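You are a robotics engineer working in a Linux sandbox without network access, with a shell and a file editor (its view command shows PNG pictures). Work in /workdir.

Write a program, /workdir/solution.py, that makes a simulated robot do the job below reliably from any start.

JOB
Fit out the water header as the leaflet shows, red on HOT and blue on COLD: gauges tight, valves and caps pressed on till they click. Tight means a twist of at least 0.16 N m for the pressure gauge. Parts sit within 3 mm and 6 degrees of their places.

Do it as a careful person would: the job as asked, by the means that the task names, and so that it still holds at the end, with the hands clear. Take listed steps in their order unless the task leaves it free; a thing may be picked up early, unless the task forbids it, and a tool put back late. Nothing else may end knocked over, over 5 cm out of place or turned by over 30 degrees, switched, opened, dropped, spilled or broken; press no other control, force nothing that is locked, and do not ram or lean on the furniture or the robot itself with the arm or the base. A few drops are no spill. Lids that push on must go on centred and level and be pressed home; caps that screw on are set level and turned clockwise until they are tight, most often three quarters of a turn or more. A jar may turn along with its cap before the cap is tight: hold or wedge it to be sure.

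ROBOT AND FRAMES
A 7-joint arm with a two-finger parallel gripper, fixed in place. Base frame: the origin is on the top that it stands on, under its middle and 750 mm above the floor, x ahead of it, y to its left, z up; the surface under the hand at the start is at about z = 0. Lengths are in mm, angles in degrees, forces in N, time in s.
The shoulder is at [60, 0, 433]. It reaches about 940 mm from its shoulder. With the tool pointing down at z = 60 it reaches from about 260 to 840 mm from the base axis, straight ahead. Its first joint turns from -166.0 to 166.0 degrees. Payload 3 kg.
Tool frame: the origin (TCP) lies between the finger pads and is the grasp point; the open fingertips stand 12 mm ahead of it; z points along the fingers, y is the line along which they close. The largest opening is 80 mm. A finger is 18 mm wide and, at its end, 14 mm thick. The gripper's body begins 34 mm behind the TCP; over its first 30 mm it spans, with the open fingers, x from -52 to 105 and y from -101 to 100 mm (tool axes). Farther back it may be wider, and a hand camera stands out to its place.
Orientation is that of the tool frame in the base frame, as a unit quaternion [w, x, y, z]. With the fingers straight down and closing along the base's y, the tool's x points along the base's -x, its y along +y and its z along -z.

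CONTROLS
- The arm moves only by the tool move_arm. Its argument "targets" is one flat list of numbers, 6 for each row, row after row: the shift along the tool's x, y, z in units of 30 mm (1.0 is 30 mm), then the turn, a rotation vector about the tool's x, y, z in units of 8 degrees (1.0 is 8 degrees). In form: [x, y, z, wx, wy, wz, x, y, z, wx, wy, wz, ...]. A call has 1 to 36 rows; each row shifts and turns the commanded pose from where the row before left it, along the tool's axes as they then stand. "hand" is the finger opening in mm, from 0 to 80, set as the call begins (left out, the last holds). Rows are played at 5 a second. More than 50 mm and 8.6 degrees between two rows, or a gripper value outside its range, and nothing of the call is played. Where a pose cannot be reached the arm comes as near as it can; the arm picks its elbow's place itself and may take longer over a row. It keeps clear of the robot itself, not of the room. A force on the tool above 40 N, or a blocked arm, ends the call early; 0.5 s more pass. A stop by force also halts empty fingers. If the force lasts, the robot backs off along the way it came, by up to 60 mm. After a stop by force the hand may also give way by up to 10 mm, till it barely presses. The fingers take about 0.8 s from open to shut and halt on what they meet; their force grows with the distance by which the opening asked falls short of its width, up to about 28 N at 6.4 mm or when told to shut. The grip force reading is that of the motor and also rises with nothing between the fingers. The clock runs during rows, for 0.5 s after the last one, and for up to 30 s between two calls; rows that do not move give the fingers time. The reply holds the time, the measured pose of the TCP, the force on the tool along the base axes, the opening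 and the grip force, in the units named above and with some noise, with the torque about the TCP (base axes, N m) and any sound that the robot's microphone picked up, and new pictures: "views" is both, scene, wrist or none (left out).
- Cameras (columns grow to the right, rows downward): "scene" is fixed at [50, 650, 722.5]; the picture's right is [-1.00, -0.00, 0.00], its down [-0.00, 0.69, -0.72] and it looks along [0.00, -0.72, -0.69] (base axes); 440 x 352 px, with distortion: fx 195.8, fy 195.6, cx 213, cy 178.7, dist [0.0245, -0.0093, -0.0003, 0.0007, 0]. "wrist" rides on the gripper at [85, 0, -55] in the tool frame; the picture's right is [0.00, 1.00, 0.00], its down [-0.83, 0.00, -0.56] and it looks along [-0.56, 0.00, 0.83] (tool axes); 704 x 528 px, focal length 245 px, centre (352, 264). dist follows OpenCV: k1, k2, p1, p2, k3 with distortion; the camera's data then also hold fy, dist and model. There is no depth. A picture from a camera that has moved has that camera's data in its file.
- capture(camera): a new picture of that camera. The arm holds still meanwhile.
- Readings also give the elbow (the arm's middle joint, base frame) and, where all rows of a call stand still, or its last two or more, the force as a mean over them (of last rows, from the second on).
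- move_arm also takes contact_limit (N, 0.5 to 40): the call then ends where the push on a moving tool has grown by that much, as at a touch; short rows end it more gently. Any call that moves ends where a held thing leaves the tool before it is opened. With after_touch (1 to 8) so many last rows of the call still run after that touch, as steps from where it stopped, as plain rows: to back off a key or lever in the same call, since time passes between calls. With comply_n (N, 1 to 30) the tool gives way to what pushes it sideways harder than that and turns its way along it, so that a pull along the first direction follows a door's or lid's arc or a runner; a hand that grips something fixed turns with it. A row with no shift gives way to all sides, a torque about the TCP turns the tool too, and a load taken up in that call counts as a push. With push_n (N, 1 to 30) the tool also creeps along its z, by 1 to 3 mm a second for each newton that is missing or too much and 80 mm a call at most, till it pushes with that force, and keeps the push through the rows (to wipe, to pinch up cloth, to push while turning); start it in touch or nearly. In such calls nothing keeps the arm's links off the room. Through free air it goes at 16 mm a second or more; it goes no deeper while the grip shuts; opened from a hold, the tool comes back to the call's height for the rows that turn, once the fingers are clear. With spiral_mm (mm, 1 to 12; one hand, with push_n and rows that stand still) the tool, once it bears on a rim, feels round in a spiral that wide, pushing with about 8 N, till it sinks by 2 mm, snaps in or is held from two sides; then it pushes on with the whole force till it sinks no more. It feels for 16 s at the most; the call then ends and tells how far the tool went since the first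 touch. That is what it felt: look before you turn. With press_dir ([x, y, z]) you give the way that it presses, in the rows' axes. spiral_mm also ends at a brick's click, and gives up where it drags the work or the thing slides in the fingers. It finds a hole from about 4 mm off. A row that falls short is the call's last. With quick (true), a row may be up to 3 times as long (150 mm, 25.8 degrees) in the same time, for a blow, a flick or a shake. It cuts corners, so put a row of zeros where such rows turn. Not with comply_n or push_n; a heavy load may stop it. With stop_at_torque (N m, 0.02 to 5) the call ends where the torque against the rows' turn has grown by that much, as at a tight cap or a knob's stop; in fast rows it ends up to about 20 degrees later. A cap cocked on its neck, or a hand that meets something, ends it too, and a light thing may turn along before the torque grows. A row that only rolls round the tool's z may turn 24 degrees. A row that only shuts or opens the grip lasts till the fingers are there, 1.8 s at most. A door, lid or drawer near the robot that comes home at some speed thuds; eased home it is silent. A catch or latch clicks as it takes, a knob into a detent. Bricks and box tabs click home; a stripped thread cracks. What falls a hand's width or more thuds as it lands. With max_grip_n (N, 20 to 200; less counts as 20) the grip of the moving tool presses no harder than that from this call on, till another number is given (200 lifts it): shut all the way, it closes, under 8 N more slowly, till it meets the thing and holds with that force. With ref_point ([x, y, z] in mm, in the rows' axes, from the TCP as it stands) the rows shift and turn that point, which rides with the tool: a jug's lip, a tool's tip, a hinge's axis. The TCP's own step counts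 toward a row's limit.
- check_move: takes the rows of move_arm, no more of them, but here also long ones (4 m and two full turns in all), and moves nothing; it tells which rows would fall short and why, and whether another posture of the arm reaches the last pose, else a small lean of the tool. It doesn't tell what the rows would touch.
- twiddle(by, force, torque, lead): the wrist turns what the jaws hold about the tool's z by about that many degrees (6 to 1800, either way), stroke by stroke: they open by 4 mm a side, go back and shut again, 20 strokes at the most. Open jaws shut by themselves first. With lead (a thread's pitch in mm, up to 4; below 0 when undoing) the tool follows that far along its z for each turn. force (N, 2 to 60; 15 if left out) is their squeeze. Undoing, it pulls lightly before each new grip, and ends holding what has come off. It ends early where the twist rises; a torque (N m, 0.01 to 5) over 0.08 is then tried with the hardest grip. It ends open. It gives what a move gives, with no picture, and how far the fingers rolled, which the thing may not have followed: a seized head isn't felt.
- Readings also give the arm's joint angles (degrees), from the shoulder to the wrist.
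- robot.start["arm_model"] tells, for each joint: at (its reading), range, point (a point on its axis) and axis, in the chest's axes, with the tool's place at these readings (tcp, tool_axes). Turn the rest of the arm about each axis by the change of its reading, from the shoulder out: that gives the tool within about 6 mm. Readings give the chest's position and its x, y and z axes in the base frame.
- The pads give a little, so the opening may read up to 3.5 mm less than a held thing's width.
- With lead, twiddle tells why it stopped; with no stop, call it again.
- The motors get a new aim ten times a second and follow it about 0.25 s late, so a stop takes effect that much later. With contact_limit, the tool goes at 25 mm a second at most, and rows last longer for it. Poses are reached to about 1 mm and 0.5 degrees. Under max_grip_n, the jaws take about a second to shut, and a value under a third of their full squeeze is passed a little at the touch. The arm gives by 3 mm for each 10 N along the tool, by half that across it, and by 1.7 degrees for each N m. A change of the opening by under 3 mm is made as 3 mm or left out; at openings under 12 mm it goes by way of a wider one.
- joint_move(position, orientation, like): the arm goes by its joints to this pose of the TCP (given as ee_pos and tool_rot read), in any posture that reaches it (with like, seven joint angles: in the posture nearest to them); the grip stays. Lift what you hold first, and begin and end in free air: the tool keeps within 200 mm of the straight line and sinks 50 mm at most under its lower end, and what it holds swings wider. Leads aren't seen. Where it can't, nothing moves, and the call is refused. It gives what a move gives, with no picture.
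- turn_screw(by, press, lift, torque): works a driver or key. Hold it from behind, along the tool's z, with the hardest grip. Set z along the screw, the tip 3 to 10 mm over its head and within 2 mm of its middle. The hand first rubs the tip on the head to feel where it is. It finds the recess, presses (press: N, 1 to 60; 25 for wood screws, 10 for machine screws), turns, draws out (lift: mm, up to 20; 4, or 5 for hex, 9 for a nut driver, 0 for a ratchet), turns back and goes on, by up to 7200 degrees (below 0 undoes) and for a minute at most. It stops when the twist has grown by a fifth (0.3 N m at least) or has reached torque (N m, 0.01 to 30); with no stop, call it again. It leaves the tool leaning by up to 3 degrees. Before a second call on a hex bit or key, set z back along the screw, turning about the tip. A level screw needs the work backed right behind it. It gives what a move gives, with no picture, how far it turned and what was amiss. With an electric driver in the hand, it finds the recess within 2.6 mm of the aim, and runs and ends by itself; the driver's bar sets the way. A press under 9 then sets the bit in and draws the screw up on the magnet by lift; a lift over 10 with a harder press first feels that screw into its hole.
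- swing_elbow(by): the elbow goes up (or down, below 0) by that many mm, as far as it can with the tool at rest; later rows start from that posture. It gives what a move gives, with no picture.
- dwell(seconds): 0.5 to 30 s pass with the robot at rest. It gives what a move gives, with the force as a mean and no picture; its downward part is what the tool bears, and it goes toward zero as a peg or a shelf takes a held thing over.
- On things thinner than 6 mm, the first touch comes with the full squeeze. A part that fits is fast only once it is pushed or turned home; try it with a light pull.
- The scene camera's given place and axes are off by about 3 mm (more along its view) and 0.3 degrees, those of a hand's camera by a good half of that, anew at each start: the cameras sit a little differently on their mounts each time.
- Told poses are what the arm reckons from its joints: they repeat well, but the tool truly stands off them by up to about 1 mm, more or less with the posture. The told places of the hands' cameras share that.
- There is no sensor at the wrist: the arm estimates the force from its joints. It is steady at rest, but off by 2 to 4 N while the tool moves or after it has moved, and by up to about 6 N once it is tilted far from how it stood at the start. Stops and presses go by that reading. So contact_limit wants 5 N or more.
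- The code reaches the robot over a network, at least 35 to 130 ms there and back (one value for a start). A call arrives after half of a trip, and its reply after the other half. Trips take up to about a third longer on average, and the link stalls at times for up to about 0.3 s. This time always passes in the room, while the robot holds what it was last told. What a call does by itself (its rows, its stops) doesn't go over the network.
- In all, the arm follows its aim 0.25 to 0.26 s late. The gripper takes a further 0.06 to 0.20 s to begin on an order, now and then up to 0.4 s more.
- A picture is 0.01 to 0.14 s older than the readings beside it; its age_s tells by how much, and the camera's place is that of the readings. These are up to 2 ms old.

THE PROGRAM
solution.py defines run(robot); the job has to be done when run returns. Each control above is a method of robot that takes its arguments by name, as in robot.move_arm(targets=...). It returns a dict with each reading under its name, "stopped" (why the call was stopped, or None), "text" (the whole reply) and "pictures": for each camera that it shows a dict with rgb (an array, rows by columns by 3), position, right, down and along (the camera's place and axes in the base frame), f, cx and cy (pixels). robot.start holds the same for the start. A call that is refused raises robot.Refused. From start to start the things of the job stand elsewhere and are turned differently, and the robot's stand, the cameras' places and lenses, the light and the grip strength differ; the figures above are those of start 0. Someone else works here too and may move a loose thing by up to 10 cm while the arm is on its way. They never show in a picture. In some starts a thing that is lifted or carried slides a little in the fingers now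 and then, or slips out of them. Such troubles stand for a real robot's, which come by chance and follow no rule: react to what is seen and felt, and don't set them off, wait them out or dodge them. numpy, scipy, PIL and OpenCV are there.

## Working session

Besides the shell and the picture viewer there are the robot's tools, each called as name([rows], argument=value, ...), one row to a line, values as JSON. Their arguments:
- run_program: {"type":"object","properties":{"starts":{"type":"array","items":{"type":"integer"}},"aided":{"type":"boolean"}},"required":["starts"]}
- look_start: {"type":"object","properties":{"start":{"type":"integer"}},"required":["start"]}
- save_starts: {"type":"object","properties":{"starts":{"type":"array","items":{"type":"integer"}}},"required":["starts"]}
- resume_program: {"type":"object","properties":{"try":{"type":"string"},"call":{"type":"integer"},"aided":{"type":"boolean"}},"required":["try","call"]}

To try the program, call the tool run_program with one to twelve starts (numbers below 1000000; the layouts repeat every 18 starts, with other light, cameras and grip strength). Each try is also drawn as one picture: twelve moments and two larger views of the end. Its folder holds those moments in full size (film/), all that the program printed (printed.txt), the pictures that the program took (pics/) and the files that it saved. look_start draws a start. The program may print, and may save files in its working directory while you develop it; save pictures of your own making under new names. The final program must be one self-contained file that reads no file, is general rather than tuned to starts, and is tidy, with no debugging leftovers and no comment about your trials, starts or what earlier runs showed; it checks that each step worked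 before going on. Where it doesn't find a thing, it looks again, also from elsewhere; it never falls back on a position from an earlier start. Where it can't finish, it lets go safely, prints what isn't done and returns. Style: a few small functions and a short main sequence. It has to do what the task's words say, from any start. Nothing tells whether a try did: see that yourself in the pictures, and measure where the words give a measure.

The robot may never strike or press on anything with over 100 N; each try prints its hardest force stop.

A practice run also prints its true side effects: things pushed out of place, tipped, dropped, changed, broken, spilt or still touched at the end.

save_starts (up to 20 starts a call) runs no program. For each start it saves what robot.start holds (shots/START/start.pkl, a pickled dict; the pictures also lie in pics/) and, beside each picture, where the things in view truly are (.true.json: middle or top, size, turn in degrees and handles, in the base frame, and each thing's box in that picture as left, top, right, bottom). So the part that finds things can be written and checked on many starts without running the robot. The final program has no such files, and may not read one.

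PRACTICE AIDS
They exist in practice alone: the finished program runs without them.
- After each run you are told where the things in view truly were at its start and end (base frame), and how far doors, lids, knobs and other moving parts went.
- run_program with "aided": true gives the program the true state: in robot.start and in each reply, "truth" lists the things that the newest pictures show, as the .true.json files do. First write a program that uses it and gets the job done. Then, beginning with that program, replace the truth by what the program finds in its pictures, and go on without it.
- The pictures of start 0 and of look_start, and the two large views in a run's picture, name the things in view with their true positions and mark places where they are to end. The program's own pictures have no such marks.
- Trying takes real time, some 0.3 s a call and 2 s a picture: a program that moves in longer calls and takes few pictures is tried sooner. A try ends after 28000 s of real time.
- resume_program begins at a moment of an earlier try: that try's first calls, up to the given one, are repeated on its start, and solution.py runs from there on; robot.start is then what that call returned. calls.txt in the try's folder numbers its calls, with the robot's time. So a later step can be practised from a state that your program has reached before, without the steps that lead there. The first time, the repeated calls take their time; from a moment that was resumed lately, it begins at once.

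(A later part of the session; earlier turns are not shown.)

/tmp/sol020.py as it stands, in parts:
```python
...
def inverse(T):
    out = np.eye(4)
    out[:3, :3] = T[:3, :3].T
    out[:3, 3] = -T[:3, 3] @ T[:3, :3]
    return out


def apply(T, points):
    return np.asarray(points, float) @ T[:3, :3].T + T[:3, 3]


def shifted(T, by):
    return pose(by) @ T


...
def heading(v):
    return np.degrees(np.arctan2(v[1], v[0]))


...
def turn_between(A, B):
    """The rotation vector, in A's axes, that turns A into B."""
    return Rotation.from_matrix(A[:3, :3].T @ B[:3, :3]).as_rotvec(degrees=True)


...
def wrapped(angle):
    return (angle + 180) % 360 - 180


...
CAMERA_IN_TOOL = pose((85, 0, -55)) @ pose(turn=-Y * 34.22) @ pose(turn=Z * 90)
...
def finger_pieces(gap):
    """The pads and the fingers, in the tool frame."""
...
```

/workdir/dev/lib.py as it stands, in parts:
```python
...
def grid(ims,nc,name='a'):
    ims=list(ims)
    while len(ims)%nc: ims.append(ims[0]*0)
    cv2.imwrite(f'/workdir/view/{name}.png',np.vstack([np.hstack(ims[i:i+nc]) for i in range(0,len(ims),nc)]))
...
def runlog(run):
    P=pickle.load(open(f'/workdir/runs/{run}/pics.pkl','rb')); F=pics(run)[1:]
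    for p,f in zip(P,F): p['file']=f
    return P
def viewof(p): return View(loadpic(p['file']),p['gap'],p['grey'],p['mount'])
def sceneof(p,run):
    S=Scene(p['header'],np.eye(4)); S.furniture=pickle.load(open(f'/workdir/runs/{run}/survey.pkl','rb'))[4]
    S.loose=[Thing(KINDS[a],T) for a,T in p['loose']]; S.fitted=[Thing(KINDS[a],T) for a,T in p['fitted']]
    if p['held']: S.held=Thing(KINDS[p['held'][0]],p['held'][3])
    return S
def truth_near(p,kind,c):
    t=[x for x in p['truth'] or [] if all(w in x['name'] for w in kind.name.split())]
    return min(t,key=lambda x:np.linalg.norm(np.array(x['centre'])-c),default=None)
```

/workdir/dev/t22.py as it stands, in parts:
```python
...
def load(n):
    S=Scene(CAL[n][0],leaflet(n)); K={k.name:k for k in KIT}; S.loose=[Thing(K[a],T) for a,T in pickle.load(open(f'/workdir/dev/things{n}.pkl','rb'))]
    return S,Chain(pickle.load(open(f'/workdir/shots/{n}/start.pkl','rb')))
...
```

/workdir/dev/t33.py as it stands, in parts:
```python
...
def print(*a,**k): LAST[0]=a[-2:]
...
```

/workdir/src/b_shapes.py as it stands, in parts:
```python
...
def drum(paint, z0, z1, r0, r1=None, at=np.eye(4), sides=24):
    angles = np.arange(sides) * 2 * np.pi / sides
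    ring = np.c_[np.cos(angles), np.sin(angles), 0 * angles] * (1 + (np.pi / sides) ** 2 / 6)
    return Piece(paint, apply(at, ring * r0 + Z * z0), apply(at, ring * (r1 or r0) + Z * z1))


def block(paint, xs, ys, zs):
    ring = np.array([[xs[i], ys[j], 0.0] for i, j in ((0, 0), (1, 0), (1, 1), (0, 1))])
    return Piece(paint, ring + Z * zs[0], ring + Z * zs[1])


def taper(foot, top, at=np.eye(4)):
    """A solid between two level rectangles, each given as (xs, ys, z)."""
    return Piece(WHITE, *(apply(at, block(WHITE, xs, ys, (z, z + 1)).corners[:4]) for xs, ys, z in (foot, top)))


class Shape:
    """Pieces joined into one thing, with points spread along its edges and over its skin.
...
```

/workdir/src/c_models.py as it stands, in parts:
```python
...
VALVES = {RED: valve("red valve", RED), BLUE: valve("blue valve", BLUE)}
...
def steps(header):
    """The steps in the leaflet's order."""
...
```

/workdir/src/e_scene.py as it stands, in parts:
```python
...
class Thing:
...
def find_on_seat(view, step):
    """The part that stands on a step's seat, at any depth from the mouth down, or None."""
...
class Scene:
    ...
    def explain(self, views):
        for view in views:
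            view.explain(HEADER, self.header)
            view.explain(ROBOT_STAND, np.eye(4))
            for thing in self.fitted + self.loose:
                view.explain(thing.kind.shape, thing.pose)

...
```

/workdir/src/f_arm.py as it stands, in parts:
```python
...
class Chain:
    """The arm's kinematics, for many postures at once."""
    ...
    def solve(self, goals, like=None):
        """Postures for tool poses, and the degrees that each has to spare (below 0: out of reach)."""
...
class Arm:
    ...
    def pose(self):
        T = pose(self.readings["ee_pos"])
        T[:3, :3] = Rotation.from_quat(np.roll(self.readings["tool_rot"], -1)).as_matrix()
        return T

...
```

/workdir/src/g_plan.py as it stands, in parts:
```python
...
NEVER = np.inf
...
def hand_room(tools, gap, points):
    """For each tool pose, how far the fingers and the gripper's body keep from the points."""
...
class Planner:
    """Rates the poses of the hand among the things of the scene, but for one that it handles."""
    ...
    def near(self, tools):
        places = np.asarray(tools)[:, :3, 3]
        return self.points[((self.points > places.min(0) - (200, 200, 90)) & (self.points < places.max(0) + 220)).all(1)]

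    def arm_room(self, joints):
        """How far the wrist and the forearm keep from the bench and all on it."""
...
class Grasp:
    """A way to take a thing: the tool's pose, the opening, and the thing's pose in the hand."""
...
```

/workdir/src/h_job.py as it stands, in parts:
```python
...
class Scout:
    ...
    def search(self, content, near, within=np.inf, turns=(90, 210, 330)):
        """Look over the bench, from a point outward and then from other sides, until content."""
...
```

```bash
cd /workdir && cat > dev/t43.py <<'E'
exec(open('/workdir/dev/lib.py').read())
import re
D=pickle.load(open('runs/028_start2/chk.pkl','rb'))
ch=Chain(pickle.load(open('shots/2/start.pkl','rb')))
plate=Shape([block(BLACK,(-200,147),(-130,215),(75,100))],2,3).points
col=Shape([drum(WHITE, 100, 330, 75, at=pose(X * 60), sides=16)],2,3).points
hp=lambda gap: np.vstack([Shape(finger_pieces(gap),2,3).points])
BODYP=Shape([taper(((-25, 25), (-100, 101), -104), ((-19, 19), (-101, 101), -35)),
              taper(((-33, 33), (-35, 35), -106), ((-20, 20), (-35, 35), -35)),
              block(BLACK, (-52, -20), (-16, 16), (-82, -45)),drum(WHITE, -170, -106, 46, sides=16),
              block(WHITE, (-33, 33), (-90, 0), (-145, -104)), block(WHITE, (-8, 8), (0, 104), (-120, -60))],2,4).points
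CAMP=Shape([taper(((-14, 14), (-14, 14), -25), ((-14, 14), (-14, 14), 1), CAMERA_IN_TOOL)],2,3).points
F=hp(44); tp,tc=cKDTree(plate),cKDTree(col)
for G,q,t in D:
    m=re.search(r'short: row (\d+)',t); r=int(m.group(1)) if m else 37
    z=170-5*(r-2) if r<37 else 0
    T=shifted(G,Z*min(170,z))
    d=[tr.query(apply(T,P))[0].min() for tr in (tp,tc) for P in (F,BODYP,CAMP)]
    print(r,'z',z+20,G[:2,3].round(),'yaw',round(heading(-G[:,0])),'plate f/b/c',np.round(d[:3]),'col',np.round(d[3:]), (re.search(r'\((.*)\)',t).group(1)[7:70] if m else ''))
E
OMP_NUM_THREADS=1 python3 dev/t43.py | sort -n
```

```text
1 z 195 [  6. 259.] yaw 171 plate f/b/c [ 76.  94. 188.] col [150. 105. 166.] the arm would meet the robot's body; short by 31.0 mm and 29.0 
1 z 195 [ -2. 255.] yaw -6 plate f/b/c [ 75. 111.  90.] col [144.  97. 222.] the arm would meet the robot's body; short by 19.0 mm and 24.0 
1 z 195 [ -3. 273.] yaw 163 plate f/b/c [ 80. 111. 180.] col [167. 126. 166.] the arm would meet the robot's body; short by 9.0 mm and 8.0 de
1 z 195 [ 30. 252.] yaw 4 plate f/b/c [ 75. 101.  57.] col [132.  81. 188.] the arm would meet the robot's body; short by 40.0 mm and 42.0 
1 z 195 [ 39. 248.] yaw -26 plate f/b/c [ 75. 111. 106.] col [136.  96. 223.] the arm would meet the robot's body; short by 23.0 mm and 28.0 
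1 z 195 [150. 276.] yaw -62 plate f/b/c [ 88. 119. 169.] col [182. 154. 279.] the arm would meet the robot's body; short by 9.0 mm and 12.0 d
1 z 195 [156. 224.] yaw -31 plate f/b/c [ 75. 101.  74.] col [123.  74. 186.] the arm would meet the robot's body; short by 46.0 mm and 41.0 
1 z 195 [173. 252.] yaw -48 plate f/b/c [ 76. 101. 117.] col [163. 123. 242.] the arm would meet the robot's body; short by 14.0 mm and 20.0 
1 z 195 [225. 276.] yaw -6 plate f/b/c [111. 106.  80.] col [189. 122. 203.] the arm would meet the robot's body; short by 20.0 mm and 34.0 
17 z 115 [ 32. 252.] yaw -168 plate f/b/c [ 3. 26. 44.] col [132.  81. 193.]  the arm would meet the robot's body; short by 7.0 mm and 0.0 d
19 z 105 [187. 198.] yaw 99 plate f/b/c [  3.  17. 104.] col [127. 120. 126.]  the arm would meet the robot's body; short by 4.0 mm and 0.0 d
21 z 95 [181. 239.] yaw 161 plate f/b/c [ 1.  6. 98.] col [141.  86. 179.]  the arm would meet the robot's body; short by 6.0 mm and 0.0 d
22 z 90 [ 238. -116.] yaw -111 plate f/b/c [ 35.   1. 118.] col [ 94.  46. 118.]  the arm would meet the robot's body; short by 5.0 mm and 0.0 d
22 z 90 [ 28. 288.] yaw 5 plate f/b/c [ 27.   1. 103.] col [166. 113. 201.]  the arm would meet the robot's body; short by 5.0 mm and 0.0 d
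22 z 90 [ 42. 269.] yaw -177 plate f/b/c [ 5.  1. 95.] col [147.  95. 180.]  the arm would meet the robot's body; short by 5.0 mm and 0.0 d
22 z 90 [-47. 258.] yaw 173 plate f/b/c [ 3. 19. 63.] col [162. 118. 159.]  the arm would meet the robot's body; short by 4.0 mm and 0.0 d
23 z 85 [  47. -226.] yaw 2 plate f/b/c [48.  1. 85.] col [105.  54. 168.]  the arm would meet the robot's body; short by 3.0 mm and 0.0 d
23 z 85 [ -21. -211.] yaw -163 plate f/b/c [ 39.   1. 103.] col [116.  95. 120.]  the arm would meet the robot's body; short by 3.0 mm and 0.0 d
23 z 85 [ 30. 273.] yaw 36 plate f/b/c [21.  1. 90.] col [163. 128. 173.]  the arm would meet the robot's body; short by 5.0 mm and 0.0 d
23 z 85 [223. 208.] yaw 154 plate f/b/c [ 26.   1. 111.] col [137.  79. 176.]  the arm would meet the robot's body; short by 6.0 mm and 0.0 d
23 z 85 [232. 232.] yaw 145 plate f/b/c [ 31.   1. 117.] col [166. 111. 200.]  the arm would meet the robot's body; short by 6.0 mm and 0.0 d
24 z 80 [  2. 280.] yaw 177 plate f/b/c [17.  1. 83.] col [166. 115. 187.]  the arm would meet the robot's body; short by 6.0 mm and 0.0 d
24 z 80 [ 221. -187.] yaw -141 plate f/b/c [ 42.   1. 113.] col [123.  71. 158.]  the arm would meet the robot's body; short by 4.0 mm and 0.0 d
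24 z 80 [-18. 255.] yaw -130 plate f/b/c [  8.   2. 103.] col [156. 116. 243.]  the arm would meet the robot's body; short by 4.0 mm and 0.0 d
25 z 75 [ 38. 300.] yaw 177 plate f/b/c [37.  4. 81.] col [178. 125. 210.]  the arm would meet the robot's body; short by 4.0 mm and 0.0 d
25 z 75 [-23. 278.] yaw -144 plate f/b/c [ 26.   0. 107.] col [172. 124. 247.]  the arm would meet the robot's body; short by 5.0 mm and 0.0 d
25 z 75 [-31. 309.] yaw 169 plate f/b/c [43.  4. 58.] col [195. 134. 198.]  the arm would meet the robot's body; short by 3.0 mm and 0.0 d
25 z 75 [200. 243.] yaw 134 plate f/b/c [ 20.   1. 108.] col [153.  91. 181.]  the arm would meet the robot's body; short by 4.0 mm and 0.0 d
26 z 70 [ 46. 312.] yaw -151 plate f/b/c [ 45.   1. 121.] col [185. 124. 254.]  the arm would meet the robot's body; short by 3.0 mm and 0.0 d
26 z 70 [223. 251.] yaw -63 plate f/b/c [39.  1. 97.] col [168.  95. 215.]  the arm would meet the robot's body; short by 6.0 mm and 0.0 d
28 z 60 [247. 191.] yaw 154 plate f/b/c [ 50.   0. 115.] col [139.  74. 180.]  the arm would meet the robot's body; short by 6.0 mm and 0.0 d
29 z 55 [213. 283.] yaw 44 plate f/b/c [89. 72.  1.] col [226. 199. 138.]  the arm would meet the robot's body; short by 4.0 mm and 0.0 d
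30 z 50 [ 24. 326.] yaw -157 plate f/b/c [ 56.   1. 118.] col [201. 137. 251.]  the arm would meet the robot's body; short by 3.0 mm and 0.0 d
34 z 30 [164. 262.] yaw 66 plate f/b/c [57. 40.  0.] col [208. 190. 117.]  the arm would meet the robot's body; short by 6.0 mm and 0.0 d
34 z 30 [209. 224.] yaw 32 plate f/b/c [58. 48.  0.] col [179. 164. 109.]  the arm would meet the robot's body; short by 6.0 mm and 0.0 d
37 z 20 [   5. -272.] yaw 145 plate f/b/c [ 91.   1. 135.] col [158.  83. 191.] 
37 z 20 [  17. -213.] yaw -149 plate f/b/c [55.  9. 57.] col [130. 103. 110.] 
37 z 20 [  18. -206.] yaw -84 plate f/b/c [79. 68. 17.] col [139. 133.  73.] 
37 z 20 [  18. -250.] yaw -106 plate f/b/c [112. 105.  85.] col [182. 192. 143.] 
37 z 20 [  27. -219.] yaw -145 plate f/b/c [57. 11. 44.] col [128.  99.  97.] 
37 z 20 [ -13. -285.] yaw 17 plate f/b/c [110.  57. 168.] col [184. 137. 266.] 
37 z 20 [ -19. -234.] yaw -27 plate f/b/c [72. 24. 79.] col [138.  85. 155.] 
37 z 20 [ -3. 322.] yaw 17 plate f/b/c [63.  9. 69.] col [210. 154. 238.] 
37 z 20 [ -36. -279.] yaw -98 plate f/b/c [141. 126.  60.] col [219. 203. 130.] 
37 z 20 [ -41. -266.] yaw -25 plate f/b/c [86.  4. 93.] col [167. 109. 223.] 
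37 z 20 [ -42. -279.] yaw -12 plate f/b/c [101.  36. 115.] col [181. 127. 246.] 
37 z 20 [ -6. 340.] yaw -165 plate f/b/c [ 78.  21. 130.] col [227. 168. 270.] 
37 z 20 [ -8. 336.] yaw 91 plate f/b/c [120. 110.  35.] col [264. 252. 179.] 
37 z 20 [ -9. 327.] yaw 86 plate f/b/c [108.  96.  25.] col [251. 240. 171.] 
37 z 20 [ 162. -202.] yaw -40 plate f/b/c [68. 61. 25.] col [151. 140.  90.] 
37 z 20 [ 17. 262.] yaw 122 plate f/b/c [43. 13. 24.] col [185. 188. 154.] 
37 z 20 [ 172. -182.] yaw 62 plate f/b/c [ 49.  22. 144.] col [119.  83. 211.] 
37 z 20 [ 193. -148.] yaw -81 plate f/b/c [46. 40. 33.] col [125. 113.  87.] 
37 z 20 [ 218. -144.] yaw 0 plate f/b/c [80. 83. 41.] col [131. 109. 104.] 
37 z 20 [ 226. -199.] yaw -16 plate f/b/c [102.  97.  48.] col [172. 151. 127.] 
37 z 20 [ 232. -170.] yaw -102 plate f/b/c [56. 24. 79.] col [141. 100. 128.] 
37 z 20 [ 243. -166.] yaw 22 plate f/b/c [86. 61. 59.] col [142.  96. 140.] 
37 z 20 [ 26. 325.] yaw 6 plate f/b/c [66. 11. 91.] col [209. 152. 241.] 
37 z 20 [ 28. 267.] yaw 119 plate f/b/c [41. 10.  8.] col [191. 180. 132.] 
37 z 20 [ 32. 304.] yaw 27 plate f/b/c [54.  3. 51.] col [195. 146. 200.] 
37 z 20 [ 32. 330.] yaw 31 plate f/b/c [75. 24. 59.] col [216. 167. 214.] 
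37 z 20 [ 35. 305.] yaw 43 plate f/b/c [63. 21. 40.] col [204. 167. 186.] 
37 z 20 [ 38. 298.] yaw 82 plate f/b/c [84. 72. 23.] col [222. 222. 160.] 
37 z 20 [ 41. 317.] yaw 23 plate f/b/c [68. 19. 79.] col [209. 162. 220.] 
37 z 20 [-18. 278.] yaw 100 plate f/b/c [64. 48.  8.] col [217. 217. 151.] 
37 z 20 [-21. 280.] yaw -136 plate f/b/c [ 48.   9. 137.] col [190. 147. 276.] 
37 z 20 [-25. 321.] yaw 89 plate f/b/c [107. 116.  73.] col [249. 258. 220.] 
37 z 20 [-26. 313.] yaw 108 plate f/b/c [91. 69. 38.] col [250. 252. 187.] 
37 z 20 [-42. 278.] yaw 57 plate f/b/c [47. 13. 10.] col [195. 154. 177.] 
37 z 20 [-49. 333.] yaw 34 plate f/b/c [79. 31. 58.] col [233. 180. 249.] 
37 z 20 [161. 263.] yaw 171 plate f/b/c [ 33.  18. 126.] col [171. 121. 245.] 
37 z 20 [162. 257.] yaw 98 plate f/b/c [48. 33. 12.] col [193. 174. 142.] 
37 z 20 [177. 260.] yaw 175 plate f/b/c [ 40.  27. 131.] col [175. 126. 251.] 
37 z 20 [182. 208.] yaw 159 plate f/b/c [ 40.  17. 134.] col [132.  80. 206.] 
37 z 20 [188. 290.] yaw -175 plate f/b/c [ 55.  41. 147.] col [205. 157. 284.] 
37 z 20 [190. 281.] yaw 76 plate f/b/c [83. 76. 21.] col [233. 234. 171.] 
37 z 20 [205. 249.] yaw 150 plate f/b/c [ 53.  25. 149.] col [174. 117. 234.] 
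37 z 20 [223. 244.] yaw 173 plate f/b/c [ 52.   0. 108.] col [173.  97. 223.] 
37 z 20 [230. 282.] yaw -1 plate f/b/c [93. 84. 60.] col [223. 178. 215.] 
37 z 20 [231. 281.] yaw 87 plate f/b/c [92. 83. 80.] col [241. 235. 218.] 
37 z 20 [236. 196.] yaw 29 plate f/b/c [83. 83. 56.] col [184. 190. 151.] 
37 z 20 [239. 272.] yaw 55 plate f/b/c [101.  91.  31.] col [253. 235. 162.] 
37 z 20 [244. 227.] yaw -43 plate f/b/c [72. 33. 62.] col [174. 116. 208.] 
37 z 20 [246. 205.] yaw -177 plate f/b/c [102.  93. 204.] col [185. 158. 283.] 
37 z 20 [248. -12.] yaw -45 plate f/b/c [81. 41. 71.] col [110.  91.  79.] 
37 z 20 [252.  13.] yaw -1 plate f/b/c [106. 116.  73.] col [131. 133.  81.] 
37 z 20 [263. -39.] yaw -12 plate f/b/c [112.  97.  55.] col [145. 138.  70.] 
37 z 20 [264.  28.] yaw -4 plate f/b/c [116. 123.  84.] col [139. 144.  95.] 
```

```bash
cd /workdir && cat > dev/t44.py <<'E'
exec(open('/workdir/dev/lib.py').read())
run='027_start2'; P=runlog(run); 
ch=Chain(pickle.load(open('shots/2/start.pkl','rb')))
for pi in (12,46):
  p=P[pi]; S=sceneof(p,run)
  v=min([t for t in S.loose if t.kind is VALVES[RED]],key=lambda t:np.linalg.norm(t.centre-[191,206,0]))
  pl=Planner(ch,S,v); al=heading(v.pose[:,2])
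  print('pic',pi,[(t.kind.name,apply(inverse(S.header),t.centre).round()) for t in S.loose if np.linalg.norm(t.centre-v.centre)<200])
  res=[]
  for hold,yaw,pitch,roll in itertools.product((5,28.49,48.5),(al,al+180),range(-45,46,15),(-24,-16,-8,0,8,16,24)):
    g=Grasp(v,5 if hold==28.49 else hold,yaw,pitch,roll,0,10)
    if hold==28.49 or g.cost==NEVER: continue
    f,b=hand_room([g.tool],g.opening,pl.near([g.tool]))
    q,sp=ch.solve([g.tool,shifted(g.tool,Z*70),shifted(g.tool,Z*150)])
    res.append((min(f[0],b[0]),hold,round(yaw),pitch,roll,f[0].round(1),b[0].round(1),pl.arm_room(q[:1])[0].round(),sp.round()))
  for r in sorted(res,key=lambda r:-r[0])[:14]: print(r[1:])
E
OMP_NUM_THREADS=1 python3 dev/t44.py; grep -n "^take\|^clear" runs/027_start2/log.txt | cut -c1-200 | head -12
```

```text
pic 12 [('red valve', array([ -13., -155.,   14.])), ('cap', array([ 125., -188.,   14.])), ('cap', array([-204., -177.,   14.]))]
(5, 162, 0, -8, np.float32(19.1), np.float32(8.7), np.float64(2.0), array([-9., -1., -9.]))
(5, 162, 0, 0, np.float32(15.3), np.float32(4.0), np.float64(22.0), array([ 5.,  1., -6.]))
(48.5, 342, -30, 8, np.float32(5.9), np.float32(1.5), np.float64(80.0), array([22., 12.,  1.]))
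(5, 342, 0, 0, np.float32(15.3), np.float32(0.0), np.float64(22.0), array([ 5.,  1., -6.]))
(48.5, 162, 30, -8, np.float32(6.2), np.float32(0.0), np.float64(80.0), array([-6.,  9.,  1.]))
(48.5, 162, 30, 0, np.float32(4.8), np.float32(-2.9), np.float64(78.0), array([11., 13.,  3.]))
(48.5, 342, -30, 0, np.float32(5.2), np.float32(-3.0), np.float64(78.0), array([23., 13.,  3.]))
(5, 162, 15, 0, np.float32(15.0), np.float32(-3.9), np.float64(37.0), array([12.,  6.,  0.]))
(5, 342, -15, 0, np.float32(15.0), np.float32(-4.0), np.float64(37.0), array([12.,  6.,  0.]))
(5, 342, 15, 0, np.float32(15.0), np.float32(-4.5), np.float64(16.0), array([ -0.,   1., -10.]))
(5, 162, -15, 0, np.float32(15.0), np.float32(-5.0), np.float64(17.0), array([-0.,  1.,  0.]))
(48.5, 162, 15, 8, np.float32(5.5), np.float32(-5.2), np.float64(41.0), array([12., 10.,  0.]))
(48.5, 342, -15, -8, np.float32(5.9), np.float32(-5.2), np.float64(41.0), array([12., 10.,  0.]))
(5, 342, 0, 8, np.float32(19.1), np.float32(-6.7), np.float64(2.0), array([-9., -1., -9.]))
pic 46 [('red valve', array([ -13., -155.,   14.])), ('cap', array([ 125., -188.,   14.])), ('cap', array([-204., -177.,   14.]))]
(5, 162, 0, -8, np.float32(19.1), np.float32(8.7), np.float64(2.0), array([-9., -1., -9.]))
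(5, 162, 0, 0, np.float32(15.3), np.float32(4.0), np.float64(22.0), array([ 5.,  1., -6.]))
(48.5, 342, -30, 8, np.float32(5.9), np.float32(1.5), np.float64(80.0), array([22., 12.,  1.]))
(5, 342, 0, 0, np.float32(15.3), np.float32(0.0), np.float64(22.0), array([ 5.,  1., -6.]))
(48.5, 162, 30, -8, np.float32(6.2), np.float32(0.0), np.float64(80.0), array([-6.,  9.,  1.]))
(48.5, 162, 30, 0, np.float32(4.8), np.float32(-2.9), np.float64(78.0), array([11., 13.,  3.]))
(48.5, 342, -30, 0, np.float32(5.2), np.float32(-3.0), np.float64(78.0), array([23., 13.,  3.]))
(5, 162, 15, 0, np.float32(15.0), np.float32(-3.9), np.float64(37.0), array([12.,  6.,  0.]))
(5, 342, -15, 0, np.float32(15.0), np.float32(-4.0), np.float64(37.0), array([12.,  6.,  0.]))
(5, 342, 15, 0, np.float32(15.0), np.float32(-4.5), np.float64(16.0), array([ -0.,   1., -10.]))
(5, 162, -15, 0, np.float32(15.0), np.float32(-5.0), np.float64(17.0), array([-0.,  1.,  0.]))
(48.5, 162, 15, 8, np.float32(5.5), np.float32(-5.2), np.float64(41.0), array([12., 10.,  0.]))
(48.5, 342, -15, -8, np.float32(5.9), np.float32(-5.2), np.float64(41.0), array([12., 10.,  0.]))
(5, 342, 0, 8, np.float32(19.1), np.float32(-6.7), np.float64(2.0), array([-9., -1., -9.]))
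38:clear blue valve [280.29  66.5   14.81] (5, 45.16139431689081, 0, -8, 0, 10)
57:clear cap [-152.55   58.07   13.62] (16.5, 316.7704997051376, 0, 0, 2.5, 10)
81:take gauge on HOT [ 430.37 -184.63   19.5 ] 0 [28. 61.  0.  0.  0. 18.] 0.0 True
204:take gauge on COLD [-460.48  -19.14   19.37] 0 [28. 57.  0.  0.  0. 18.] 0.6 True
234:take red valve on HOT outlet 1 [-384.66   76.69   13.92] 90 [  48. -176.  -45.    0.    0.   18.] 8.1 False
255:take red valve on HOT outlet 1 [ 354.88 -185.33   28.5 ] 0 [ 48. 350.   0.   0.   0.  18.] 0.2 True
292:take red valve on HOT outlet 2 [-228.7    79.75   13.33] 90 [  50. -179.   15.    0.    0.   18.] 16.9 False
299:take red valve on HOT outlet 2 [-228.68   79.44   14.28] 91 [ 50.   1. -30.   8.   0.  10.] 17.8 False
308:take red valve on HOT outlet 2 [-229.21   79.69   15.1 ] 91 [   5. -179.  -15.    0.    0.   18.] 17.3 False
330:take red valve on HOT outlet 2 [ 355.78 -184.28   13.7 ] 90 [ 48. -90. -45.   0.   0.  18.] 8.0 False
348:take red valve on HOT outlet 2 [ 355.43 -185.39   28.5 ] 0 [ 48. 350.   0.   0.   0.  18.] 0.2 True
384:take red valve on HOT outlet 3 [ -12.5  -154.68   14.21] 90 [ 28.  72. -30.   0.  -2.  10.] 25.1 False
```

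```bash
cd /workdir && cat dev/t35.py; grep -n -B14 -A16 "NOT HOME" runs/027_start15/log.txt | cut -c1-200; grep -n -B2 -A2 "MOVED" runs/027_start15/log.txt | cut -c1-200;  grep -n "^take\|^clear" runs/027_start15/log.txt | cut -c1-200
```

```text
exec(open('/workdir/dev/lib.py').read())
import builtins,re
last=[None]
def print(*a,**k): last[0]=a[1:]
for run in sys.argv[1:]:
    P=runlog(run); L=open(f'/workdir/runs/{run}/log.txt').read().split('\n')
    for a,b in zip(L,L[1:]):
        if 'picture' in a and 'on seat' in b:
            i=int(a.split()[-1]); p=P[i-1]; v=viewof(p); S=sceneof(p,run); st=steps(S.header)[len(S.fitted)]
            S.explain([v]); t=find_on_seat(v,st)
            builtins.print(run,i,st.name,last[0],t and ((inverse(st.seat)@t.pose)[:3,3],turn_between(st.seat,t.pose)))
412- #334 move_arm {'contact_limit': 7} t 700.6 p [-75.7 -40.3 120.2] F [0.6, -0.9, 3.6] gap 23.8 j [-14  17   1 162  -1   0 -21] stopped in row 11: the force on the tool changed by as much as was ask
413-   foot 67.43150825075429 mouth 72.5 seat 56.499999999999986
414- #335 move_arm {} t 701.8 p [-74.9 -41.3 119. ] F [0.8, 0.5, 7.0] gap 23.8 j [-14  18   1 162  -1   0 -22]  
415- #336 move_arm {} t 703.0 p [-74.8 -41.4 115. ] F [0.2, 1.7, 3.0] gap 23.8 j [-14  19   1 162  -1  -1 -22]  
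416- #337 move_arm {} t 704.2 p [-74.6 -41.6 114.3] F [-0.4, 2.7, 9.3] gap 23.8 j [-14  19   1 162  -1  -1 -22]  
417- #338 move_arm {} t 705.4 p [-74.9 -40.7 112.3] F [-0.6, 2.0, 13.6] gap 23.2 j [-14  19   1 162  -1  -1 -21]  
418- #339 move_arm {} t 706.6 p [-74.8 -41.6 108.6] F [0.1, 2.3, 8.2] gap 23.2 j [-14  20   1 162  -1  -2 -22]  {'heard': 'snap'}
419-   pressed 55.828346169452665 snap 8.2
420- #340 move_arm {} t 707.5 p [-74.7 -41.7 108.6] F [1.3, 1.8, 1.5] gap 23.2 j [-15  20   2 162  -1  -2 -21]  
421- #341 move_arm {'hand': 43.0} t 708.9 p [-74.7 -41.8 108.5] F [0.4, -0.5, -1.4] gap 43.2 j [-15  20   2 162  -1  -2 -21]  
422- #342 move_arm {} t 710.5 p [-73.7 -42.7 152.6] F [1.2, -0.3, -1.5] gap 43.2 j [-17   9   4 164   0   6 -22]  
423- #343 picture 48
424-   on seat 0.9 0.9 0.6
425-   seen blue valve on COLD outlet 1 [ 0.67 -0.24 -0.05] [-0.44 -0.41  5.93]
426:NOT HOME blue valve on COLD outlet 1 True
427- #344 move_arm {} t 712.7 p [-74.3 -43.2 162.5] F [1.5, 0.3, -0.3] gap 43.2 j [-14   7   1 165   0   8 -13]  
428- #345 picture 49
429-   on seat 0.87 0.89 0.65
430- #346 move_arm {} t 714.1 p [-73.9 -43.2 158.4] F [1.8, -0.4, 0.0] gap 43.2 j [-15   8   2 165  -1   8 -19]  
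431- #347 move_arm {'contact_limit': 8} t 716.9 p [-73.8 -43.2 108.8] F [0.8, 0.2, -0.6] gap 43.2 j [-14  20   0 162  -1  -2 -19]  
432- #348 move_arm {'hand': 0.0} t 718.1 p [-74.3 -43.3 108.8] F [1.1, 2.3, -0.1] gap 23.2 j [-14  20   0 162  -1  -2 -19]  
433- #349 move_arm {} t 719.1 p [-75.  -44.  108.7] F [-0.8, 1.0, 0.0] gap 23.2 j [-11  20  -1 162   2  -2 -14]  
434- #350 move_arm {} t 720.2 p [-75.  -43.8 108.6] F [-3.9, 1.9, 9.7] gap 23.2 j [-11  20  -1 162   2  -2 -14]  
435- #351 move_arm {} t 721.4 p [-75.1 -43.3 108.6] F [-8.1, 4.0, 19.1] gap 23.2 j [-11  20  -1 162   2  -2 -14]  
436- #352 move_arm {} t 722.6 p [-75.1 -43.1 108.5] F [-10.0, 4.5, 25.4] gap 23.2 j [-11  20  -1 162   2  -2 -14]  
437- #353 move_arm {} t 723.8 p [-75.2 -42.9 108.5] F [-11.6, 4.9, 31.6] gap 23.2 j [-11  20  -1 162   2  -2 -14]  
438-   pressed 56.68017365827157  31.6
439- #354 move_arm {} t 724.8 p [-75.2 -43.1 108.5] F [-0.1, 2.1, 2.2] gap 23.2 j [-12  20   0 162   2  -3 -14]  
440- #355 move_arm {'hand': 43.0} t 726.2 p [-75.2 -43.1 108.5] F [0.2, -1.2, -0.3] gap 43.2 j [-12  20   0 162   2  -3 -14]  
441- #356 move_arm {} t 727.8 p [-74.5 -44.4 152.4] F [1.2, -2.1, 0.6] gap 43.2 j [-10   9  -2 165   1   5 -13]  
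442- #357 picture 50
316- #258 picture 38
317-   closer 1.76 1.76
318:MOVED red valve [  -5.28 -463.62   13.67]
319-take red valve on HOT outlet 3 [ 315.65 -436.21   13.2 ] 91 [  48. -104.  -45.    0.    0.   18.] 8.0 False
320- #259 move_arm {} t 585.9 p [ 337.4 -441.3   82.9] F [-0.4, -0.6, -0.4] gap 43.5 j [-98  51  -1  96   4  78   3]  
--
781- #617 picture 83
782-   closer 0.01 0.01
783:MOVED cap [ 143.83 -490.11   13.61]
784-take cap on HOT outlet 1 [511.93 -44.43  13.58] 0 [16. 48.  0.  0.  0. 18.] 0.0 True
785- #618 joint_move {} t 1117.6 p [512.4 -43.9  85.3] F [0.3, -0.3, 0.5] gap 44.1 j [ -63   64    0   70    0   46 -111]  
--
853- #670 picture 90
854-   closer 0.93 0.93
855:MOVED cap [ 134.55 -422.28   13.62]
856-take cap on HOT outlet 3 [ 263.63 -304.79   13.54] 0 [ 16. 281.   0.   0.   0.  18.] 0.0 True
857- #671 joint_move {} t 1196.8 p [ 264.  -304.5   85.2] F [0.7, 0.0, 0.3] gap 44.1 j [-79  29  -1 147   2   4  -2]  
38:take gauge on HOT [ 469.58 -137.88   19.31] 0 [28. -3.  0.  0.  0. 18.] 0.0 True
78:take gauge on COLD [-464.57 -152.46   19.49] 0 [ 28. 148.   0.   0.   0.  18.] 0.0 True
121:take red valve on HOT outlet 1 [ -40.78 -215.5    14.32] 90 [  5. 285. -45.   0.   0.  18.] 14.2 False
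141:take red valve on HOT outlet 1 [ 314.43 -445.24   13.67] 90 [ 48. 150. -45.   0.   0.  18.] 8.0 False
161:take red valve on HOT outlet 1 [ 374.52 -445.13   28.5 ] 0 [ 48. 260.   0.   0.   0.  18.] 0.0 True
197:take red valve on HOT outlet 2 [-182.12   67.65   14.64] 91 [  5. 135.   0.   0.   0.  18.] 14.9 False
215:take red valve on HOT outlet 2 [-445.78 -165.28   14.17] 90 [ 48. -60. -45.   0.   0.  18.] 8.0 False
238:take red valve on HOT outlet 2 [ 374.52 -444.91   28.5 ] 0 [ 48. 229.   0.   0.   0.  18.] 0.0 True
274:take red valve on HOT outlet 3 [ -81.96 -113.36   14.4 ] 90 [ 28. -21.   0.   0.   0.  18.] 29.9 False
294:take red valve on HOT outlet 3 [ 314.94 -443.93   13.74] 90 [  52. -104.    0.    0.    0.   18.] 30.6 False
311:take red valve on HOT outlet 3 [ 313.49 -444.56   13.67] 90 [  48. -104.  -45.    0.    0.   18.] 8.0 False
319:take red valve on HOT outlet 3 [ 315.65 -436.21   13.2 ] 91 [  48. -104.  -45.    0.    0.   18.] 8.0 False
336:take red valve on HOT outlet 3 [ 374.73 -444.93   28.5 ] 0 [ 48. 230.   0.   0.   0.  18.] 0.0 True
372:take blue valve on COLD outlet 1 [ 157.35 -208.43   13.98] 90 [ 50. -21. -30.   0.   0.  18.] 10.7 False
391:take blue valve on COLD outlet 1 [ 374.26 -445.54   28.5 ] 0 [ 48. 244.   0.   0.   0.  18.] 2.6 True
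445:take blue valve on COLD outlet 2 [449.45  44.43  16.17] 92 [ 52. 271.   0.   0.   0.  18.] 11.1 False
466:take blue valve on COLD outlet 2 [ 335.05 -445.77   13.71] 90 [ 48. 150. -45.   0.   0.  18.] 8.0 False
485:take blue valve on COLD outlet 2 [ 334.72 -444.35   28.5 ] 0 [ 48. 260.   0.   0.   0.  18.] 1.0 True
520:take blue valve on COLD outlet 3 [ 151.06 -134.22   14.02] 90 [28.  8.  0.  0.  0. 18.] 14.3 False
538:take blue valve on COLD outlet 3 [ 214.62 -224.94   13.68] 90 [ 50. -75. -45.   0.   0.  18.] 8.3 False
560:take blue valve on COLD outlet 3 [ 375.57 -444.4    28.5 ] 0 [ 48. 229.   0.   0.   0.  18.] 0.0 True
597:take red stub on HOT outlet 1 [-290.17   -6.93   45.07] 0 [ 69. 402.   0.   0.   0.  18.] 0.0 True
627:take red stub on HOT outlet 2 [-240.22   -9.28   45.09] 0 [ 69. 402.   0.   0.   0.  18.] 0.3 True
657:take red stub on HOT outlet 3 [-190.28  -11.62   45.1 ] 0 [ 69. 312.   0.   0.   0.  18.] 0.7 True
690:take blue stub on COLD outlet 1 [274.91   0.76  45.03] 0 [ 69.  91. -15.   0.   0.  18.] 2.8 True
721:take blue stub on COLD outlet 2 [324.9    1.66  45.05] 0 [ 69. 301.   0.   0.   0.  18.] 1.2 True
749:take blue stub on COLD outlet 3 [374.89   2.55  45.07] 0 [ 69. 331.   0.   0.   0.  18.] 0.0 True
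777:take cap on HOT outlet 1 [ 339.8  -295.41   13.61] 0 [ 16. 332.   0.   0.   0.  18.] 0.0 True
784:take cap on HOT outlet 1 [511.93 -44.43  13.58] 0 [16. 48.  0.  0.  0. 18.] 0.0 True
819:take cap on HOT outlet 2 [ 322.19 -102.75   13.6 ] 0 [16. 78.  0.  0.  0. 18.] 0.0 True
850:take cap on HOT outlet 3 [ 271.98 -304.77   13.62] 0 [ 16. 296.   0.   0.   0.  18.] 0.0 True
856:take cap on HOT outlet 3 [ 263.63 -304.79   13.54] 0 [ 16. 281.   0.   0.   0.  18.] 0.0 True
885:take cap on COLD outlet 1 [-319.11  -85.     13.6 ] 0 [ 16. 112. -15.   0.   0.  18.] 2.8 True
913:take cap on COLD outlet 2 [-202.72 -154.     13.57] 0 [ 16.   4. -30.   0.   0.  18.] 6.9 True
944:take cap on COLD outlet 3 [  79.93 -119.12   13.54] 0 [16. 18. 15.  0.  0. 18.] 6.8 True
```

```bash
cd /workdir && cat > dev/t45.py <<'E'
exec(open('/workdir/dev/lib.py').read())
import builtins,re
last=[None]
def print(*a,**k): last[0]=a[1:]
rows=[]
for run in sys.argv[1:]:
    P=runlog(run); L=open(f'/workdir/runs/{run}/log.txt').read().split('\n')
    for a,b in zip(L,L[1:]):
        if 'picture' in a and 'on seat' in b:
            i=int(a.split()[-1]); p=P[i-1]; v=viewof(p); S=sceneof(p,run); ST=steps(S.header); st=ST[len(S.fitted)]
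            S.explain([v]); t=find_on_seat(v,st); own=last[0]
            lev=''
            if t and 'valve' in st.name:
                tr=truth_near(p,st.kind,t.centre)
                lev=(round(turn_between(st.seat,t.pose)[2],1), round(wrapped(tr['yaw']-heading(S.header[:,0])),1), round((inverse(st.seat)@t.pose)[2,3],1))
            # absent part: the next of another kind on the same outlet
            k=len(S.fitted); ab=''
            if 2<=k<14:
                v=viewof(p); S.fitted.append(Thing(st.kind,st.seat)); S.explain([v]); find_on_seat(v,ST[k+6]); ab=last[0]
            elif k==0:
                v=viewof(p); S.fitted.append(Thing(st.kind,st.seat)); S.explain([v]); find_on_seat(v,ST[1]); ab=last[0]
            builtins.print(run[4:],i,st.name[:14],np.array(own),lev,'absent',np.array(ab))
E
OMP_NUM_THREADS=1 python3 dev/t45.py 027_start15 027_start2
```

```text
start15 15 gauge on HOT [0.9  0.91 0.85]  absent [0.05 0.31 0.07]
start15 19 gauge on COLD [0.79 0.95 0.93]  absent 
start15 26 red valve on H [0.9  0.89 0.56] (np.float64(-0.9), np.float64(0.1), np.float64(0.3)) absent [-0.    0.61  0.12]
start15 33 red valve on H [0.89 0.89 0.6 ] (np.float64(0.1), np.float64(1.1), np.float64(0.6)) absent [0.01 0.8  0.16]
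start15 43 red valve on H [0.9  0.9  0.55] (np.float64(-0.3), np.float64(0.1), np.float64(0.5)) absent [0.   0.57 0.16]
start15 48 blue valve on  [0.9 0.9 0.6] (np.float64(5.9), np.float64(7.1), np.float64(-0.1)) absent [0.02 0.37 0.17]
start15 49 blue valve on  [0.87 0.89 0.65] (np.float64(6.7), np.float64(7.1), np.float64(0.5)) absent [0.03 0.26 0.08]
start15 50 blue valve on  [0.9  0.89 0.62] (np.float64(-0.4), np.float64(0.1), np.float64(0.5)) absent [-0.01  0.38  0.14]
start15 57 blue valve on  [0.9  0.88 0.67] (np.float64(0.6), np.float64(0.1), np.float64(0.9)) absent [0.   0.35 0.12]
start15 64 blue valve on  [0.9  0.89 0.62] (np.float64(-0.4), np.float64(0.1), np.float64(0.5)) absent [-0.01  0.35  0.16]
start15 67 red stub on HO [0.91 0.69 0.69]  absent [0.   0.45 0.11]
start15 70 red stub on HO [0.9  0.7  0.78]  absent [0.09 0.42 0.13]
start15 73 red stub on HO [0.89 0.7  0.73]  absent [0.   0.56 0.08]
start15 76 blue stub on C [0.9  0.6  0.79]  absent [0.   0.01 0.09]
start15 79 blue stub on C [0.92 0.65 0.78]  absent [0.   0.17 0.09]
start15 82 blue stub on C [0.94 0.64 0.74]  absent [0.   0.15 0.09]
start15 86 cap on HOT out [0.83 0.99 0.72]  absent 
start15 89 cap on HOT out [0.83 0.98 0.67]  absent 
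start15 93 cap on HOT out [0.86 0.99 0.73]  absent 
start15 96 cap on COLD ou [0.98 0.45 0.67]  absent 
start15 99 cap on COLD ou [0.98 0.72 0.72]  absent 
start15 102 cap on COLD ou [0.92 0.76 0.83]  absent 
start2 18 gauge on HOT [0.53 0.86 0.91]  absent [0.16 0.   0.  ]
start2 19 gauge on HOT [0.6  0.87 0.92]  absent [-0.  0.  0.]
start2 20 gauge on HOT [0.54 0.87 0.91]  absent [0.12 0.01 0.  ]
start2 21 gauge on HOT [0.62 0.87 0.92]  absent [-0.  0.  0.]
start2 22 gauge on HOT [0.52 0.85 0.93]  absent [0.17 0.01 0.  ]
start2 23 gauge on HOT [0.61 0.86 0.91]  absent [0.01 0.   0.  ]
start2 24 gauge on HOT [0.54 0.87 0.9 ]  absent [0.06 0.01 0.  ]
start2 25 gauge on HOT [0.6  0.85 0.92]  absent [-0.  0.  0.]
start2 26 gauge on HOT [0.52 0.86 0.9 ]  absent [0.14 0.01 0.  ]
start2 27 gauge on HOT [0.6  0.86 0.92]  absent [-0.  0.  0.]
start2 28 gauge on HOT [0.52 0.86 0.89]  absent [0.22 0.02 0.  ]
start2 29 gauge on HOT [0.6  0.86 0.94]  absent [-0.  0.  0.]
start2 30 gauge on HOT [0.56 0.87 0.91]  absent [0.05 0.01 0.  ]
start2 33 gauge on COLD [0.84 0.92 0.86]  absent 
start2 38 red valve on H [0.91 0.88 0.58] (np.float64(0.7), np.float64(1.0), np.float64(0.1)) absent [-0.01  0.79  0.1 ]
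start2 47 red valve on H [0.91 0.88 0.59] (np.float64(0.3), np.float64(0.0), np.float64(0.6)) absent [0.03 0.79 0.12]
```

```bash
cd /workdir && cat > dev/t46.py <<'E'
exec(open('/workdir/dev/lib.py').read())
P=runlog('027_start2'); ims=[]
for i in (18,33):
    v=viewof(P[i-1]); ims+=[(v.rgb[:,:,::-1]*255).astype(np.uint8), cv2.cvtColor((v.paints[WHITE]*255).astype(np.uint8),cv2.COLOR_GRAY2BGR)]
grid([cv2.resize(i,None,fx=.75,fy=.75) for i in ims],2)
E
OMP_NUM_THREADS=1 python3 dev/t46.py
```

```text
(no output)
```

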